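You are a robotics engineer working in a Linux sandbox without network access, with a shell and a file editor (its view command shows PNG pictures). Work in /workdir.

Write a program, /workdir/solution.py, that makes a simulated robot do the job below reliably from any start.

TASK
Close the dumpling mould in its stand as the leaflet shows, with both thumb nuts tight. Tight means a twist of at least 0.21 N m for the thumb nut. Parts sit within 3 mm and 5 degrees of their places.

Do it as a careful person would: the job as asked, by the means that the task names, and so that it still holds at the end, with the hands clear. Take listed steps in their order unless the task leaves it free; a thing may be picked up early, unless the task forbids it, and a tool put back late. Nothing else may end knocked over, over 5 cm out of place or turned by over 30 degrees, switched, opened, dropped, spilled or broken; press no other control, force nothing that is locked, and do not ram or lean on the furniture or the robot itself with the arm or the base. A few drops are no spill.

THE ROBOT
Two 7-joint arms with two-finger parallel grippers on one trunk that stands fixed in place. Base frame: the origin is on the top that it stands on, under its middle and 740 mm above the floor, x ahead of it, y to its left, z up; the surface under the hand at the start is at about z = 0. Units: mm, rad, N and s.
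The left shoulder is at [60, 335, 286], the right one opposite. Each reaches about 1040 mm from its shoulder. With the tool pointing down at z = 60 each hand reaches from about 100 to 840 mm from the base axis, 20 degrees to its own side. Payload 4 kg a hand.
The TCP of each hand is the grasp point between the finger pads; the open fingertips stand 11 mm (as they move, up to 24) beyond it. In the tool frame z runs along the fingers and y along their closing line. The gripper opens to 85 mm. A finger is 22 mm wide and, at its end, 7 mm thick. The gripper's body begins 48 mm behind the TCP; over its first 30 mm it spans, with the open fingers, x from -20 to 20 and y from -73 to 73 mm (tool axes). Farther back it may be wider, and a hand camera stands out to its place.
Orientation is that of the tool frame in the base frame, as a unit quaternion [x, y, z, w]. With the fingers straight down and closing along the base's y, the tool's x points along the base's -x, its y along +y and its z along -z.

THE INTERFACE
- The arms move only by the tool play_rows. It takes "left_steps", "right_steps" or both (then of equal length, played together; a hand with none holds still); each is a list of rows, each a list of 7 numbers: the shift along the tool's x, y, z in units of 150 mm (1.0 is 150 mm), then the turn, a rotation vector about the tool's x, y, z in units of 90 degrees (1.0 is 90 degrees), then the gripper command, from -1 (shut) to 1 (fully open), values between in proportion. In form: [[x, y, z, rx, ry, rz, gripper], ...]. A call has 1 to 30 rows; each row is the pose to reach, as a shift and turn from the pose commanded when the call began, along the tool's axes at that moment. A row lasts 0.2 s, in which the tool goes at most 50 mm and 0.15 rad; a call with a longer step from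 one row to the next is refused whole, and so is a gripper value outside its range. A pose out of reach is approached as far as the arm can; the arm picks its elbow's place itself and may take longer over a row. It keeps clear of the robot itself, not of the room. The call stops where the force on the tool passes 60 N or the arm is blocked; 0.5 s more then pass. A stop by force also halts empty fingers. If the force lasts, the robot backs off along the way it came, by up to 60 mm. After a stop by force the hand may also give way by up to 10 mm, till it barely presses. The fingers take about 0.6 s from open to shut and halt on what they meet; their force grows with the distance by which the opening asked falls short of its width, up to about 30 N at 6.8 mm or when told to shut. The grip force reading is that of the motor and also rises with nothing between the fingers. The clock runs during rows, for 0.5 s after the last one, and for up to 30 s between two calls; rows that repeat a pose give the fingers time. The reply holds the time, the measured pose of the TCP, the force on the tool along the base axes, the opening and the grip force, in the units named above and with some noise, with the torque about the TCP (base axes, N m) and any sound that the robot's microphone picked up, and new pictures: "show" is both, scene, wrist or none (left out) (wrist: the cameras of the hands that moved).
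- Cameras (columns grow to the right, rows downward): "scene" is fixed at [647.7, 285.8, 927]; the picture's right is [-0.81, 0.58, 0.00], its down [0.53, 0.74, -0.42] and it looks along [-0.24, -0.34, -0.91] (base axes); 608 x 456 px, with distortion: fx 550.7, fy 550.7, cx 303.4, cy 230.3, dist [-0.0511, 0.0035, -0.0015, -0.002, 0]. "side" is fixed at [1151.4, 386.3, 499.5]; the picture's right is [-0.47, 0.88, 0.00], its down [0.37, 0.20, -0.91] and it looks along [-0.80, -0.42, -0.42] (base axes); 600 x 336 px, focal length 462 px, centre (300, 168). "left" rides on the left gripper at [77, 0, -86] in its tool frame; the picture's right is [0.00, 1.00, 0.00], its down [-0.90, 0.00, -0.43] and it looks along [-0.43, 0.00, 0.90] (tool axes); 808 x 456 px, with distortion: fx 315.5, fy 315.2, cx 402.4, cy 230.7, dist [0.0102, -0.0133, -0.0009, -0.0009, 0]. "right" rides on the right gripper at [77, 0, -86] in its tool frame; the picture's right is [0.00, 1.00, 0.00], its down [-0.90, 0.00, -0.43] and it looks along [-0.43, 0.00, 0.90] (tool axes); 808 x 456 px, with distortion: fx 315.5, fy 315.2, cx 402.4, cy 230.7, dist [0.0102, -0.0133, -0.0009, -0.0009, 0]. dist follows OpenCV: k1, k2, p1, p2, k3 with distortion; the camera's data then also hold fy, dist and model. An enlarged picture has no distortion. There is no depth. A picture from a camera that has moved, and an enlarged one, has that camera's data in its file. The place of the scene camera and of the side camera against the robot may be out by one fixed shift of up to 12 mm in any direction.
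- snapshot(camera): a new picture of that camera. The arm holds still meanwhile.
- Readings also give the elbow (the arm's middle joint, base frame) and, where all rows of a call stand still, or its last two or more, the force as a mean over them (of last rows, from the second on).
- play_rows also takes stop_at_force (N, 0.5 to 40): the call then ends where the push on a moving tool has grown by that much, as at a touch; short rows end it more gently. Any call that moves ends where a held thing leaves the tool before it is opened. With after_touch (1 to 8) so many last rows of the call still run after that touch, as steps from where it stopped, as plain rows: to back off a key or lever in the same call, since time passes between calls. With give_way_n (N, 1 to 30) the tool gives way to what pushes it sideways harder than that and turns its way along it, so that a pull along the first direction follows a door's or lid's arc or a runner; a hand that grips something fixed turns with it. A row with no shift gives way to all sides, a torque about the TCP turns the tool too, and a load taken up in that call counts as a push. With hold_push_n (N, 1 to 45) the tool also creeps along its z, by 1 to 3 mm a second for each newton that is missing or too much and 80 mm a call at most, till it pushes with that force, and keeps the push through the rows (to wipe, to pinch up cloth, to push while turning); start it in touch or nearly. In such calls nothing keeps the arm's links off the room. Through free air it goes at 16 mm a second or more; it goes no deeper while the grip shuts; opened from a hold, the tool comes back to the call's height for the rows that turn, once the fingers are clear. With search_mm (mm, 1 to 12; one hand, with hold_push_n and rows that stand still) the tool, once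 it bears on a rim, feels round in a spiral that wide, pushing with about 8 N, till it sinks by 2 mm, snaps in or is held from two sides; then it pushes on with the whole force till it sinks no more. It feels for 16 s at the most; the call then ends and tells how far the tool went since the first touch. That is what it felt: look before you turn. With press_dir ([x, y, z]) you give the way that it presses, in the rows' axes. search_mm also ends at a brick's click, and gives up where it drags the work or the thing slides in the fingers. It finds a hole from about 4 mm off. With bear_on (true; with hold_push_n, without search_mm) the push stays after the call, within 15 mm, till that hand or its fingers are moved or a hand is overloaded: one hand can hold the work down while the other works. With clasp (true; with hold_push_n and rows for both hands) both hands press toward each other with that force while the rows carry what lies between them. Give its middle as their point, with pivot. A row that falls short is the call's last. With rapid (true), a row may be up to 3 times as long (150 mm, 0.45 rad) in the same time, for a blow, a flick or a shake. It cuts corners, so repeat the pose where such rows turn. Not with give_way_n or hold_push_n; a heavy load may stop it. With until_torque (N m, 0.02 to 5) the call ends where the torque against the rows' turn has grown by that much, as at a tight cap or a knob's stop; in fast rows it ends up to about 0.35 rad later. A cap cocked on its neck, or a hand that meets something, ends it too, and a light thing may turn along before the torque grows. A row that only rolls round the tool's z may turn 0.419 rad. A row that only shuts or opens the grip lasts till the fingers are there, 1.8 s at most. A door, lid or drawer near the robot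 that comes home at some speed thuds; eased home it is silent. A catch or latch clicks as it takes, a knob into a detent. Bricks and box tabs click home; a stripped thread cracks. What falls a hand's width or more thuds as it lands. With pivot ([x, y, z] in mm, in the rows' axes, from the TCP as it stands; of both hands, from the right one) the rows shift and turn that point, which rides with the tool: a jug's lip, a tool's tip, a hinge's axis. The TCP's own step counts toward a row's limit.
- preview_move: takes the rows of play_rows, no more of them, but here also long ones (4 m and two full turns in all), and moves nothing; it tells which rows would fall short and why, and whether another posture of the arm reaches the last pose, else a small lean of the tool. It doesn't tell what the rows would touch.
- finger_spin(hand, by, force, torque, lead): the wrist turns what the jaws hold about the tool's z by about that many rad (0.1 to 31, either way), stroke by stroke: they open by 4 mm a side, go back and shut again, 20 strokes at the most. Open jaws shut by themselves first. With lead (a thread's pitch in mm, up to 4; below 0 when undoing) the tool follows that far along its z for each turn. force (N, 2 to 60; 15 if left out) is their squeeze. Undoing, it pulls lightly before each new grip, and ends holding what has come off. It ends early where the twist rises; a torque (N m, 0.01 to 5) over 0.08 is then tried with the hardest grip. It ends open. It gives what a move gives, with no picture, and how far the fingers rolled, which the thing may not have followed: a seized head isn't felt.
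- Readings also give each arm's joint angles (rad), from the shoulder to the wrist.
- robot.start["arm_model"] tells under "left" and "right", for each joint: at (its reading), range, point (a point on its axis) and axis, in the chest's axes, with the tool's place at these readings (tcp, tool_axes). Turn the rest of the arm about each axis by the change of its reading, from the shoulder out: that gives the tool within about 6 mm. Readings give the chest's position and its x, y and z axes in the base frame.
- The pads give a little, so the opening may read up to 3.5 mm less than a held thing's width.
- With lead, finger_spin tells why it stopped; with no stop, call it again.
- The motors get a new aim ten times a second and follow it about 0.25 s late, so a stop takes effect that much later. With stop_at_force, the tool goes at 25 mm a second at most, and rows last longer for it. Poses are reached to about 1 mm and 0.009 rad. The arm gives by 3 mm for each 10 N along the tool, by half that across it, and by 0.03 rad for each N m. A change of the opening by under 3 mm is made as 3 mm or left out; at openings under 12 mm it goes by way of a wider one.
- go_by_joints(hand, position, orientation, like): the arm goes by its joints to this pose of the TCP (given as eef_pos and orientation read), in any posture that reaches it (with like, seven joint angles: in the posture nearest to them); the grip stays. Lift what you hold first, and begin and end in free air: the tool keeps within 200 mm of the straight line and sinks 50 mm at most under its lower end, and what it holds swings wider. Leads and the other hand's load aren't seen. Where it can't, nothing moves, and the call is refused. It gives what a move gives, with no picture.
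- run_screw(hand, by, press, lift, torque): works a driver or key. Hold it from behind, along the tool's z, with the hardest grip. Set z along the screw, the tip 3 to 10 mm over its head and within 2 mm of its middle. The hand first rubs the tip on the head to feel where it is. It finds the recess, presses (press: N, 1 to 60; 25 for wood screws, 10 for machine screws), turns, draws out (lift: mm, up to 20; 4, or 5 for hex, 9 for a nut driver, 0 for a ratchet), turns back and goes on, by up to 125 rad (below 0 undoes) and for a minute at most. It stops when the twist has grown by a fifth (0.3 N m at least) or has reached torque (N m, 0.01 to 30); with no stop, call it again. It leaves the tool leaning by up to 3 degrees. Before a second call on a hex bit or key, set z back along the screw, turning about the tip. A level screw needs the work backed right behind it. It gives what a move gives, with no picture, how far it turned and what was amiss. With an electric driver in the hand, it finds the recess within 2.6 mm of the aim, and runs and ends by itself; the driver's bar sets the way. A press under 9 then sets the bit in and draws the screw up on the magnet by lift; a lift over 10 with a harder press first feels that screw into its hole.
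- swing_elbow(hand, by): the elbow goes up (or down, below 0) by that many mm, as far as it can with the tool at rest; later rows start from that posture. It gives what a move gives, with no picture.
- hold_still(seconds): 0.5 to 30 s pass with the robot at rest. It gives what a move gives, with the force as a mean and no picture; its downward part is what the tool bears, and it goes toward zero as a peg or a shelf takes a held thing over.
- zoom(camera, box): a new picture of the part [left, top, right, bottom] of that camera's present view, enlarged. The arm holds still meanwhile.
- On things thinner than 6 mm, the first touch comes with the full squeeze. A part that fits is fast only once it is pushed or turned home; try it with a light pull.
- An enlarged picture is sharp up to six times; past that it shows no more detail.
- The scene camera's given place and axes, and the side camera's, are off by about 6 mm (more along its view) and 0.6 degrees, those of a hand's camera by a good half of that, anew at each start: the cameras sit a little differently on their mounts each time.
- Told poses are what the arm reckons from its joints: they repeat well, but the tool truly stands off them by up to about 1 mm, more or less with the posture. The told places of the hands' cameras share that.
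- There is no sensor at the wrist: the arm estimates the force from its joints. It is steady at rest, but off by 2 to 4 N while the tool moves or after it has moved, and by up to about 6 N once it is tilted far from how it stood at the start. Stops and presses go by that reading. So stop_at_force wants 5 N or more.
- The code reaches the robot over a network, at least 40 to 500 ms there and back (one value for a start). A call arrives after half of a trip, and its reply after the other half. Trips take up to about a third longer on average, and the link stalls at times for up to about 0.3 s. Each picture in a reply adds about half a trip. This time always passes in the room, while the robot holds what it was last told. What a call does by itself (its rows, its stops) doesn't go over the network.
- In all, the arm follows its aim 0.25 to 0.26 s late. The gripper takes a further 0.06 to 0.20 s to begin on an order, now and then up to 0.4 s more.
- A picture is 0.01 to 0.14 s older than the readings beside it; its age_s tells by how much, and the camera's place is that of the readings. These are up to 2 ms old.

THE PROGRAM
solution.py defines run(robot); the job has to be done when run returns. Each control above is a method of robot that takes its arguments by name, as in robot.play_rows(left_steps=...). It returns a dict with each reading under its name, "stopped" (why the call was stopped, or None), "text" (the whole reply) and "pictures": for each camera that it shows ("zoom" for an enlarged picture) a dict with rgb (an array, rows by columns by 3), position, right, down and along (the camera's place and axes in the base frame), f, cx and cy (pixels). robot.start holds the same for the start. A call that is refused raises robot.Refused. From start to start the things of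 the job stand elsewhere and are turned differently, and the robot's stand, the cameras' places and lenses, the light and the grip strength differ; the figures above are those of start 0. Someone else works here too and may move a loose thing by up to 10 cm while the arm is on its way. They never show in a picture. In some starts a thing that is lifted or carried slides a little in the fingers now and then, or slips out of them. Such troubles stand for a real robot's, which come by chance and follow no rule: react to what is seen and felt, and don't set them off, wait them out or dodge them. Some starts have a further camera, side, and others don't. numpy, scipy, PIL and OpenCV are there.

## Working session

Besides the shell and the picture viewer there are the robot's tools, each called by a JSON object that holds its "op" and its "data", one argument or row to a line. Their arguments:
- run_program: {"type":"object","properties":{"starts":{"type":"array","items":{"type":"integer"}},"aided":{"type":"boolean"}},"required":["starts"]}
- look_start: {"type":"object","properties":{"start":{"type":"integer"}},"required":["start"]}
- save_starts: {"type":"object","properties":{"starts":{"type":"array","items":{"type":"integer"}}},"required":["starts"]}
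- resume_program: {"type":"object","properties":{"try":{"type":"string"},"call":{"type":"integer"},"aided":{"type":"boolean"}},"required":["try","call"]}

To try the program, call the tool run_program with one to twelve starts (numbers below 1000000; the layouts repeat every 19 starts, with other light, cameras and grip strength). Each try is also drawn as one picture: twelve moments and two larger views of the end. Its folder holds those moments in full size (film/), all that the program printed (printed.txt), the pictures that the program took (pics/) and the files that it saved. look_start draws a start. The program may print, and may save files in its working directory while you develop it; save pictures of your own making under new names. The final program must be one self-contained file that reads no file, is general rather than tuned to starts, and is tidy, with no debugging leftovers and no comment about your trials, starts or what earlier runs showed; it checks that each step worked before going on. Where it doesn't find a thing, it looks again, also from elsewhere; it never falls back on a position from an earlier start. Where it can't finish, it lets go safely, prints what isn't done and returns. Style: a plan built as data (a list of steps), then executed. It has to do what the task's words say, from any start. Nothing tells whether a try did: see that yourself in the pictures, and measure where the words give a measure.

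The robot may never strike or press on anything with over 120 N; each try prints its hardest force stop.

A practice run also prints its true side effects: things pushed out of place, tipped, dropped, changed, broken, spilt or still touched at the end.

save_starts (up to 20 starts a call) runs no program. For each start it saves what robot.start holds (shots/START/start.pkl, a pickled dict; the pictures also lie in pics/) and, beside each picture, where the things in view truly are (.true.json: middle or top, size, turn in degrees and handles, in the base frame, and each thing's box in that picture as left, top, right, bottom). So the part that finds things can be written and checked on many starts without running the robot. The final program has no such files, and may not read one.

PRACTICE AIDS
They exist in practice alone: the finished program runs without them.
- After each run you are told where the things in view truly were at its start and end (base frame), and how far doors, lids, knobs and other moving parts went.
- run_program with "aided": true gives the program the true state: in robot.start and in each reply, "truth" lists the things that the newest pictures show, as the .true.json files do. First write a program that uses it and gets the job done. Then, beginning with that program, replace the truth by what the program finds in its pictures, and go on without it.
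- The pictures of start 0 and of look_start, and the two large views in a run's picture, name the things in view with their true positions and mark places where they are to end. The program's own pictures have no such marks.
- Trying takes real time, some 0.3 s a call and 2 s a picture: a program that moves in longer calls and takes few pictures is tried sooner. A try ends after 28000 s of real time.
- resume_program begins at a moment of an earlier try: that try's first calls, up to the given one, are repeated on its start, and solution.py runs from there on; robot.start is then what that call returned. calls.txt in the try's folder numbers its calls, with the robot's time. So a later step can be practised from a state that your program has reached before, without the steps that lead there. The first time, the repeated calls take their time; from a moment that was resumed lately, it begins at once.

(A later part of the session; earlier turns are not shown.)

```bash
cd /workdir; wc -l dev/src/*.py; sed -n 170,330p runs/034_start408/trace.txt | cut -c1-220
```

```text
  194 dev/src/1_geometry.py
  160 dev/src/2_shapes.py
  322 dev/src/3_vision.py
  327 dev/src/4_arms.py
  719 dev/src/5_cell.py
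   58 dev/src/6_plan.py
 1780 total
  [151 t243] reach(right) -> True at [ 389.8  -120.2    77.6    99.82    0.11] q [ 0.91  0.57  0.48  2.02 -0.42  0.65 -1.55] droop 9 gap 69.9
  [151 t243] approach(blue half, [ 389.98 -119.93   -0.02  100.04    0.  ]) -> (right, Grasp([ 0.   0.  40.2  0.   0. ] w52 m18 c0.0), True) 
  [152 t243] check_unmoved(right, blue half, [ 389.98 -119.93   -0.02  100.04    0.  ]) -> [ 390.02 -120.12   -0.13   99.8     0.02] 
  [154 t247] feel([ 390.01 -120.12   40.07   99.8     0.02]) -> True err [ 0.19  0.02 -0.57] F [0.8, 0.6, 0.9]
  [155 t247] check_unmoved(right, blue half, [ 390.02 -120.12   -0.13   99.8     0.02]) -> [ 390.27 -119.69   -0.41   99.7     0.02] 
  [157 t250] pick(right, blue half, [ 389.98 -119.93   -0.02  100.04    0.  ], Grasp([ 0.   0.  40.2  0.   0. ] w52 m18 c0.0)) -> None at [ 390.6  -119.9    67.5    99.82    0.26] q [ 0.9   0.59  0.47  2.04 -0.44  0.61 -
  [161 t268] reach(right) !! the right arm was stopped: it fell short of its goal
  [161 t268] insert(right, blue half) !! the right arm was stopped: it fell short of its goal
  [161 t268] place(blue half) !! the right arm was stopped: it fell short of its goal
Could not slide the blue half down beside it: the right arm was stopped: it fell short of its goal.
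  [162 t269] feel([256.02  84.88 135.95 -16.34   0.34]) -> False err [0.68 1.92 3.25] F [1.6, 1.6, 4.7]
  [168 t281] unwind() -> None [-0.87  0.26  0.05  1.19 -0.02  1.69  0.92]
  [168 t281] recover(None) -> None 
  [168 t281] has_got_in(blue half) -> False 
  [170 t284] reach(right) -> True at [ 320.5  -661.6   145.1   180.      0.23] q [-0.9   0.46  0.01  1.84 -0.    0.85  0.91] droop 0 gap 72.5
    best_of -> Fit([ 404.55 -632.04   -0.     90.11    0.  ] q0.07 n15) (0.0s)
    best_of -> Fit([ 170.9 -453.2    0.     0.     0. ] q0.00 n0) (0.0s)
  [171 t284] refresh(_, [ 320.9 -660.7]) -> () 
  [171 t284] inspect(right, blue half, [ 320.9 -660.7    0.     0.     0. ]) -> None 
    blot -> (0.00, [ 120.9 -860.7   20. ]) (0.0s)
  [173 t284] overview(None) -> _ 
  [173 t284] spot(blue half, _) -> () 
    blot -> (0.81, [284.  76.  15.]) (0.0s)
  [177 t292] reach(left) -> True at [ 283.8    76.4   144.9  -179.77    0.11] q [ 0.62  0.33 -0.27  2.09  0.13  0.74 -0.98] droop 2 gap 70.4
    best_of -> Fit([279.5   43.06   0.   163.88   0.  ] q0.51 n46) (0.0s)
    best_of -> Fit([199. -14.   0.   0.   0.] q0.00 n0) (0.0s)
    best_of -> Fit([196.5 163.5   0.    0.    0. ] q0.00 n0) (0.0s)
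    best_of -> Fit([134. 266.   0.   0.   0.] q0.00 n0) (0.0s)
  [178 t292] refresh(_, [284.  76.]) -> () 
  [178 t292] inspect(left, blue half, [284.  76.   0.   0.   0.]) -> None 
    blot -> (0.95, [252.  80.  20.]) (0.0s)
  [181 t295] reach(left) -> True at [ 252.4    80.5   144.5  -179.77    0.  ] q [ 0.67  0.28 -0.29  2.16  0.12  0.72 -1.04] droop 1 gap 70.4
    best_of -> Fit([ 32.24 -23.83  -0.    98.13   0.  ] q0.22 n21) (0.0s)
    best_of -> Fit([167.  167.5   0.    0.    0. ] q0.00 n0) (0.0s)
    best_of -> Fit([167. -10.   0.   0.   0.] q0.00 n0) (0.0s)
    best_of -> Fit([ 104.5 -115.     0.     0.     0. ] q0.00 n0) (0.0s)
  [182 t295] refresh(_, [252.  80.]) -> () 
  [182 t295] inspect(left, blue half, [ 252.     80.      0.   -179.92    0.  ]) -> None 
  [184 t297] reach(left) -> True at [ 322.2    80.4   144.8  -179.77    0.23] q [ 0.56  0.37 -0.25  2.02  0.13  0.77 -0.89] droop 2 gap 70.4
  [189 t304] reach(left) -> True at [252.7   10.4  145.4   90.16   0.36] q [ 0.54  0.46 -0.66  1.98  0.38  0.83  0.16] droop 13 gap 70.4
  [192 t308] reach(left) -> True at [182.1   80.6  145.4   -0.11   0.16] q [ 0.18  0.46 -1.22  2.24  0.6   0.82  1.35] droop 34 gap 70.4
  [197 t319] reach(left) -> True at [252.2  149.6  144.6  -89.84   0.16] q [ 0.85  0.16  0.12  2.31 -0.03  0.67 -2.28] droop 0 gap 70.4
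    blot -> (0.69, [264.  76.  34.]) (0.2s)
    locate -> (0.84, [272.52 107.53  39.   -15.66  90.  ]) (1.8s)
      truth [([266.0, 83.0, 40.0], -15.0, 0)] mine [265.5  82.5  39. ] up [-0.27 -0.96  0.  ]
  [198 t319] study(left, blue half, [252.  80.  20.], [284.  76.   0.   0.   0.]) -> [272.52 107.53  39.   -15.66  90.  ] 
  [201 t336] reach(left) -> True at [253.8   85.6  104.7  -15.63   0.23] q [ 0.27  0.5  -0.83  2.21  0.59  0.68  1.89] droop 22 gap 70.4
  [201 t336] approach(blue half, [272.52 107.53  39.   -15.66  90.  ]) -> (left, Grasp([-12.   28.2  26.    0.   90. ] w52 m18 c17.0), False) 
  [202 t336] check_unmoved(left, blue half, [272.52 107.53  39.   -15.66  90.  ]) -> [272.52 107.53  39.   -15.66  90.  ] 
  [204 t340] feel([253.95  85.74  67.2  -15.66   0.  ]) -> True err [0.45 0.16 0.1 ] F [-0.4, 0.5, 2.3]
  [205 t340] check_unmoved(left, blue half, [272.52 107.53  39.   -15.66  90.  ]) -> [272.52 107.53  39.   -15.66  90.  ] 
  [207 t343] pick(left, blue half, [272.52 107.53  39.   -15.66  90.  ], Grasp([-12.   28.2  26.    0.   90. ] w52 m18 c17.0)) -> None at [253.3   86.2   94.8  -15.51   0.36] q [ 0.31  0.51 -0.79  2.23  0.64  0.64  1.85]
  [209 t347] reach(left) -> True at [259.7  -57.5   84.8  -15.74   0.46] q [ 0.62  0.73 -0.74  1.84  0.66  0.83  1.72] droop 33 gap 52.0
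  [210 t350] feel([259.49 -57.35  51.73 -15.66   0.39]) -> True err [0.41 0.15 1.77] F [-1.4, 0.5, 5.5]
  [213 t354] put_down(left) -> None 
  [216 t357] reach(left) -> True at [277.3  -35.7  145.5  -15.74   0.  ] q [ 0.7   0.52 -0.48  1.81  0.3   0.89  2.1 ] droop 9 gap 62.3
    best_of -> Fit([271.79 -61.55  -0.   -10.7    0.01] q0.66 n86) (0.0s)
    best_of -> Fit([439.63 -36.66   0.    -0.     0.  ] q0.76 n61) (0.0s)
    best_of -> Fit([424.2  184.89  -0.     0.     0.  ] q0.68 n54) (0.0s)
    best_of -> Fit([407.67 169.35  16.99  10.69 180.  ] q0.36 n38) (0.0s)
  [217 t357] refresh(_, [277.44 -35.54]) -> ((blue half, [271.79 -61.55  -0.   -10.7    0.01]), (thumb nut, [439.63 -36.66   0.    -0.     0.  ]), (thumb nut, [424.2  184.89  -0.     0.     0.  ])) 
  [217 t357] inspect(left, blue half, [277.44 -35.54  26.03 -15.64  89.97]) -> [271.79 -61.55  -0.   -10.7    0.01] 
  [220 t365] reach(left) -> True at [271.9  -61.6   78.4  169.45   0.11] q [ 1.29  0.63  0.32  1.84 -0.28  0.72 -0.63] droop 4 gap 70.4
  [220 t365] approach(blue half, [271.79 -61.55  -0.   -10.7    0.01]) -> (left, Grasp([  0.    0.   40.2 180.    0. ] w52 m18 c0.0), True) 
  [221 t365] check_unmoved(left, blue half, [271.79 -61.55  -0.   -10.7    0.01]) -> [270.8  -60.6   -0.06 -17.8    0.01] 
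  [223 t370] feel([270.8  -60.61  40.14 162.2    0.01]) -> True err [ 0.1  -0.19  0.16] F [1.4, -0.2, 3.1]
  [224 t370] check_unmoved(left, blue half, [270.8  -60.6   -0.06 -17.8    0.01]) -> [270.63 -60.78  -0.57 -15.07   0.01] 
  [226 t373] pick(left, blue half, [271.79 -61.55  -0.   -10.7    0.01], Grasp([  0.    0.   40.2 180.    0. ] w52 m18 c0.0)) -> None at [270.7  -60.3   67.6  162.28   0.  ] q [ 1.27  0.64  0.29  1.85 -0.28  0.69 -0.51] 
  [228 t377] reach(left) -> True at [256.6   85.5  124.6  163.67   0.23] q [ 1.18  0.31  0.35  2.21 -0.17  0.65 -0.42] droop 1 gap 52.4
    best_of -> Fit([256.48  84.88  84.06 -14.98   0.93] q0.95 n133) (0.0s)
  [229 t377] sight_load(left, _) -> Body([256.48  84.88  84.06 -14.98   0.93]) hold [ 0.08  0.79 40.54] [   1.33   -0.11 -178.65]
  [229 t377] sight_stand(_, (Body([256.48  84.88  84.06 -14.98   0.93]))) -> Fit([269.83  81.27   0.05 163.81   0.02] q0.78 n152) 
  [230 t379] feel([255.69  86.26 112.53 162.47   0.86]) -> True err [ 0.21 -0.26 -0.33] F [0.6, -0.1, 1.2]
    best_of -> Fit([257.03  85.2   71.61 -15.98   0.49] q0.90 n135) (0.0s)
  [231 t379] sight_load(left, _) -> Body([257.03  85.2   71.61 -15.98   0.49]) hold [ 0.49  0.39 40.61] [   1.07   -0.25 -178.6 ]
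  [231 t379] sight_stand(_, (Body([257.03  85.2   71.61 -15.98   0.49]))) -> Fit([269.92  81.32   0.1  163.89   0.03] q0.84 n149) 
  [233 t383] feel([255.4   86.06  99.6  162.5    0.7 ]) -> True err [ 0.2  -0.16  0.2 ] F [-0.3, -0.2, 0.7]
  [234 t387] feel([255.4   86.06  71.8  162.5    0.7 ]) -> True err [ 0.2   0.04 -0.3 ] F [1.4, 0.2, 2.1]
  [235 t388] feel([256.65  85.7   68.8  162.5    0.7 ]) -> True err [ 0.35 -0.    0.2 ] F [0.5, -0.2, 1.7]
  [236 t390] feel([256.65  85.7   60.8  162.5    0.7 ]) -> True err [ 0.15 -0.3  -0.5 ] F [0.8, 0.0, 3.3]
  [237 t392] feel([256.65  85.7   53.6  162.5    0.7 ]) -> True err [ 0.65 -0.9   0.8 ] F [2.6, 1.0, 6.8]
    best_of -> Fit([257.7   84.53  12.97 -16.01   1.25] q0.85 n53) (0.0s)
  [238 t392] sight_load(left, _) -> Body([257.7   84.53  12.97 -16.01   1.25]) hold [ 0.03  0.04 41.44] [  -1.01   -0.35 -178.65]
  [238 t392] insert(left, blue half) -> None 
  [242 t396] sight_stand(_) -> Fit([269.85  81.19   0.02 163.96   0.02] q0.80 n203) 
    best_of -> Fit([257.53  84.26  14.07 -16.     0.21] q1.00 n63) (0.0s)
  [242 t396] confirm(_, blue half) -> 0.07 
  [242 t396] place(blue half) -> None 
  [242 t396] has_got_in(funnel plate) -> False 
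  [244 t399] reach(left) -> True at [505.8  279.8  144.9  162.51   0.36] q [ 0.41  0.53  0.44  1.76 -0.28  0.91  0.46] droop 6 gap 62.3
    best_of -> Fit([495.84 288.68  -0.03  84.76   0.  ] q0.62 n123) (0.0s)
    best_of -> Fit([488.8  211.84   0.02  84.75   0.  ] q0.19 n38) (0.0s)
    best_of -> Fit([429.16 184.78   0.    -0.     0.  ] q0.70 n56) (0.0s)
    best_of -> Fit([447.5 380.    0.    0.    0. ] q0.00 n0) (0.0s)
    best_of -> Fit([402.5 227.5   0.    0.    0. ] q0.00 n0) (0.0s)
  [245 t399] refresh(_, [505. 280.]) -> ((funnel plate, [495.84 288.68  -0.03  84.76   0.  ]), (thumb nut, [429.16 184.78   0.    -0.     0.  ])) 
  [245 t399] inspect(left, funnel plate, [505.   280.     0.    82.29   0.  ]) -> [495.84 288.68  -0.03  84.76   0.  ] 
  [247 t403] reach(left) -> True at [495.5  288.8   70.7  174.61   0.16] q [ 0.39  0.65  0.44  1.87 -0.41  0.71  0.38] droop 9 gap 59.6
  [247 t403] approach(funnel plate, [495.84 288.68  -0.03  84.76   0.  ]) -> (left, Grasp([ 0.    0.   32.83 90.    0.  ] w42 m18 c0.0), True) 
  [248 t403] check_unmoved(left, funnel plate, [495.84 288.68  -0.03  84.76   0.  ]) -> [495.42 289.35  -0.06  84.79   0.01] 
  [250 t407] feel([495.43 289.35  32.77 174.79   0.01]) -> True err [ 0.07 -0.55 -0.07] F [0.3, 0.7, 3.9]
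  [251 t407] check_unmoved(left, funnel plate, [495.42 289.35  -0.06  84.79   0.01]) -> [495.45 289.07  -0.12  84.83   0.02] 
  [253 t411] pick(left, funnel plate, [495.84 288.68  -0.03  84.76   0.  ], Grasp([ 0.    0.   32.83 90.    0.  ] w42 m18 c0.0)) -> None at [495.7  289.2   59.7  174.96   0.16] q [ 0.38  0.67  0.42  1.88 -0.41  0.68  0.3
  [256 t420] reach(left) -> True at [269.4   80.7  133.1   73.99   0.26] q [ 0.83  0.31 -0.04  2.15  0.02  0.68  0.96] droop 0 gap 42.1
    best_of -> Fit([268.67  80.46  99.51 -16.13   0.64] q0.95 n161) (0.0s)
  [257 t420] sight_load(left, _) -> Body([268.67  80.46  99.51 -16.13   0.64]) hold [ 0.29  0.71 33.59] [ -0.22   0.43 -90.12]
  [257 t420] sight_stand(_, (Body([268.67  80.46  99.51 -16.13   0.64]))) -> Fit([269.67  81.21   0.05 163.97   0.  ] q0.77 n69) 
  [258 t422] feel([270.29  81.09 120.59  74.09   0.44]) -> True err [0.11 0.11 0.61] F [-1.3, 0.0, 1.4]
    best_of -> Fit([269.79  81.19  87.41 -16.14   0.14] q0.95 n162) (0.0s)
  [259 t422] sight_load(left, _) -> Body([269.79  81.19  87.41 -16.14   0.14]) hold [ 0.29  0.66 33.79] [ -0.09   0.39 -90.13]
  [259 t422] sight_stand(_, (Body([269.79  81.19  87.41 -16.14   0.14]))) -> Fit([269.74  81.27   0.07 163.96   0.01] q0.87 n77) 
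      [261] STOPPED stopped in row 6 (left hand): the force on the tool changed by as much as was asked; the commanded pose now lies on the row's line, as far along as th
  [261 t425] feel([270.3   81.21 109.79  74.09   0.36]) -> False err [ 0.5  -0.21  5.71] F [-1.7, 0.2, 2.6]
  [262 t427] feel([270.3   81.21 120.79  74.09   0.36]) -> True err [ 0.2  -0.01  0.11] F [-1.2, -0.1, -0.5]
    best_of -> Fit([270.02  81.33  87.08 -19.45   0.18] q0.98 n170) (0.0s)
  [263 t427] sight_load(left, _) -> Body([270.02  81.33  87.08 -19.45   0.18]) hold [ 0.11  0.58 33.82] [ -0.11   0.44 -93.44]
  [263 t427] sight_stand(_, (Body([270.02  81.33  87.08 -19.45   0.18]))) -> Fit([269.76  81.29   0.06 163.96   0.01] q0.83 n74) 
  [265 t430] feel([270.18  81.1  109.82  77.4    0.41]) -> True err [-0.58  0.1  -0.42] F [0.3, 0.2, 1.4]
  [266 t433] feel([270.18  81.1   98.82  77.4    0.41]) -> True err [-0.28  0.1   0.28] F [0.0, -0.1, 3.2]
    best_of -> Fit([269.34  80.9   65.56 -16.17   0.28] q0.94 n152) (0.0s)
  [267 t433] sight_load(left, _) -> Body([269.34  80.9   65.56 -16.17   0.28]) hold [ 0.52  0.57 33.54] [ -0.29   0.44 -93.51]
  [267 t433] insert(left, funnel plate) -> None 
    best_of -> Fit([270.07  82.31   0.02 164.02   0.  ] q0.66 n59) (0.0s)
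  [271 t437] sight_stand(_) -> Fit([270.07  82.31   0.02 164.02   0.  ] q0.66 n59) 
    best_of -> Fit([269.26  80.92  65.48 164.07   0.28] q0.90 n159) (0.0s)
  [271 t437] confirm(_, funnel plate) -> -0.52 
  [271 t437] place(funnel plate) -> None 
  [271 t437] has_got_in(thumb nut by the pink half) -> False 
  [273 t440] reach(left) -> True at [429.8  184.9  145.6   77.66   0.16] q [ 0.41  0.41  0.04  1.92 -0.02  0.81  1.44] droop 0 gap 52.0
    best_of -> Fit([427.27 184.57  -0.01   0.     0.  ] q0.90 n72) (0.0s)
    best_of -> Fit([381.66 282.28   0.     0.     0.  ] q0.00 n0) (0.0s)
    best_of -> Fit([511.66 252.28   0.     0.     0.  ] q0.00 n0) (0.0s)
  [274 t440] refresh(_, [429.16 184.78]) -> ((thumb nut, [427.27 184.57  -0.01   0.     0.  ])) 
  [274 t440] inspect(left, thumb nut, [429.16 184.78   0.    -0.     0.  ]) -> [427.27 184.57  -0.01   0.     0.  ] 
  [276 t448] reach(left) -> True at [427.4  184.7   68.6  179.77   0.26] q [ 0.66  0.58  0.4   2.01 -0.38  0.62 -0.01] droop 6 gap 48.1
  [276 t448] approach(thumb nut by the pink half, [427.27 184.57  -0.01   0.     0.  ]) -> (left, Grasp([  0.     0.    30.16 180.     0.  ] w30 m18 c0.0), True) 
  [277 t448] boss_up(left, [427.27 184.57  -0.01   0.     0.  ]) -> None 
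  [278 t448] check_unmoved(left, thumb nut, [427.27 184.57  -0.01   0.     0.  ]) -> [427.4  184.84  -0.02   0.     0.  ] 
  [280 t453] feel([ 427.4   184.84   30.14 -180.      0.  ]) -> True err [-0.3  -0.24 -0.04] F [0.7, 0.1, 4.2]
  [281 t453] check_unmoved(left, thumb nut, [427.4  184.84  -0.02   0.     0.  ]) -> [427.4  185.08  -0.07   0.01   0.01] 
  [283 t457] pick(left, thumb nut, [427.27 184.57  -0.01   0.     0.  ], Grasp([  0.     0.    30.16 180.     0.  ] w30 m18 c0.0)) -> None at [ 427.4   184.6    57.1  -179.77    0.16] q [ 0.66  0.61  0.4   2.02 -0.41  0.
      [285] STOPPED stopped in row 11 (left hand): the held thing left the tool; the commanded pose is now the measured one
  [285 t460] reach(left) !! the thumb nut slipped out of the fingers
  [285 t460] insert(left, thumb nut by the pink half) !! the thumb nut slipped out of the fingers
  [285 t460] place(thumb nut by the pink half) !! the thumb nut slipped out of the fingers
Could not start the first thumb nut: the thumb nut slipped out of the fingers.
  [287 t462] recover(None) -> None 
  [289 t465] reach(left) -> True at [270.2   82.6  144.8  164.13   0.16] q [ 1.24  0.29  0.46  2.15 -0.19  0.73 -0.38] droop 2 gap 9.9
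    best_of -> Fit([320.76  67.93  75.18 164.02   0.11] q0.28 n22) (0.0s)
  [290 t465] has_got_in(thumb nut by the pink half) -> False 
  [292 t467] reach(left) -> True at [270.4   82.7  144.7  164.26   0.16] q [ 1.24  0.29  0.46  2.15 -0.19  0.74 -0.38] droop 2 gap 49.9
    best_of -> Fit([366.45 152.76  17.   124.47 180.  ] q0.74 n83) (0.0s)
  [293 t467] refresh(_, [270.2  82.6]) -> ((thumb nut, [366.45 152.76  17.     0.     0.  ])) 
  [295 t470] reach(left) -> True at [366.5  152.7  144.5  164.13   0.11] q [ 0.92  0.36  0.52  2.06 -0.25  0.78  0.02] droop 5 gap 49.9
    best_of -> Fit([367.77 152.43  17.   -29.13 180.  ] q0.72 n81) (0.0s)
    best_of -> Fit([443.19 -33.03  17.   -87.66 180.  ] q0.45 n9) (0.0s)
    best_of -> Fit([353.1  106.99  -0.    -0.     0.  ] q0.16 n13) (0.0s)
  [296 t470] refresh(_, [366.45 152.76]) -> ((thumb nut, [367.77 152.43  17.    -0.     0.  ])) 
  [296 t470] inspect(left, thumb nut, [270.2  82.6   0.    0.    0. ]) -> [367.77 152.43  17.    -0.     0.  ] 
  [299 t482] reach(left) -> True at [367.7  184.6   56.9  -89.74  36.  ] q [ 0.22  0.7   0.46  2.33 -1.34  0.94 -0.16] droop 12 gap 49.9
  [299 t482] approach(thumb nut by the pink half, [367.77 152.43  17.    -0.     0.  ]) -> (left, Grasp([  0.     9.79  -9.28  90.   144.  ] w30 m18 c21.7), False) 
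```

```bash
cd /workdir; cat dev/src/6_plan.py
```

```text
# ---------------------------------------------------------------- the plan

PINK_HALF = Part("pink half", PINK, (-13.3, FLOOR, 0),
                 [(-11, RIM + 6), (-11, RIM - 5), (-11, FLOOR + 2), (-13.7, FLOOR + 2), (-13.7, FLOOR - 1)])
BLUE_HALF = Part("blue half", BLUE, (13, FLOOR, math.pi),
                 [(14.3, SHOULDER + 6), (14.3, SHOULDER - 7), (14.3, RIM + 6), (13, RIM + 3),
                  (13, RIM - 5), (13, FLOOR - 1)])
FUNNEL_PLATE = Part("funnel plate", PLATE, (0, SHOULDER, 0),
                    [(0, STUD_TOP + 5), (0, STUD_TOP - 6), (0, SHOULDER - 1)])
NUTS = [Part(f"thumb nut by the {colour} half", NUT, (x, SHOULDER + PLATE_THICKNESS, 0),
             [(x, STUD_TOP + 5), (x, STUD_TOP - 4.2)])
        for colour, x in (("pink", -STUD_X), ("blue", STUD_X))]

PARTS = [PINK_HALF, BLUE_HALF, FUNNEL_PLATE, *NUTS]

# A step is done while its thing is in the cell's list named by record; it waits for its needs to be in place.
Step = namedtuple("Step", "task action thing record needs")

PLAN = [
    Step("find the stand", Cell.look_over, STAND, "found", []),
    Step("put the pink half in the stand", Cell.place, PINK_HALF, "seated", [STAND]),
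    Step("slide the blue half down beside it", Cell.place, BLUE_HALF, "seated", [PINK_HALF]),
    Step("lay the funnel plate on", Cell.place, FUNNEL_PLATE, "seated", [PINK_HALF, BLUE_HALF]),
    Step("start the first thumb nut", Cell.place, NUTS[0], "seated", [FUNNEL_PLATE]),
    Step("start the second thumb nut", Cell.place, NUTS[1], "seated", [FUNNEL_PLATE]),
    Step("tighten the first thumb nut", Cell.tighten, NUTS[0], "tight", [NUTS[0]]),
    Step("tighten the second thumb nut", Cell.tighten, NUTS[1], "tight", [NUTS[1]]),
]
ATTEMPTS = 12


def run(robot):
    cell = Cell(robot, PARTS)
    attempts = {step.task: 0 for step in PLAN}

    def attempt(task, action, thing=None):
        try:
            action(cell, thing)
        except (Trouble, robot.Refused) as trouble:
            print(f"Could not {task}: {trouble}.")
            return False
        return True

    def undone():
        return [step for step in PLAN if step.thing not in getattr(cell, step.record)]

    def is_ready(step):
        return attempts[step.task] < ATTEMPTS and all(need in cell.found + cell.seated for need in step.needs)

    while step := next(filter(is_ready, undone()), None):
        attempts[step.task] += 1
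        if not attempt(step.task, step.action, step.thing):
            recovered = any(attempt("recover", Cell.recover) for _ in range(3))
            if not recovered:
                break
    attempt("take the hands clear", Cell.withdraw)
    for step in undone():
        print(f"Not done: {step.task}.")
```

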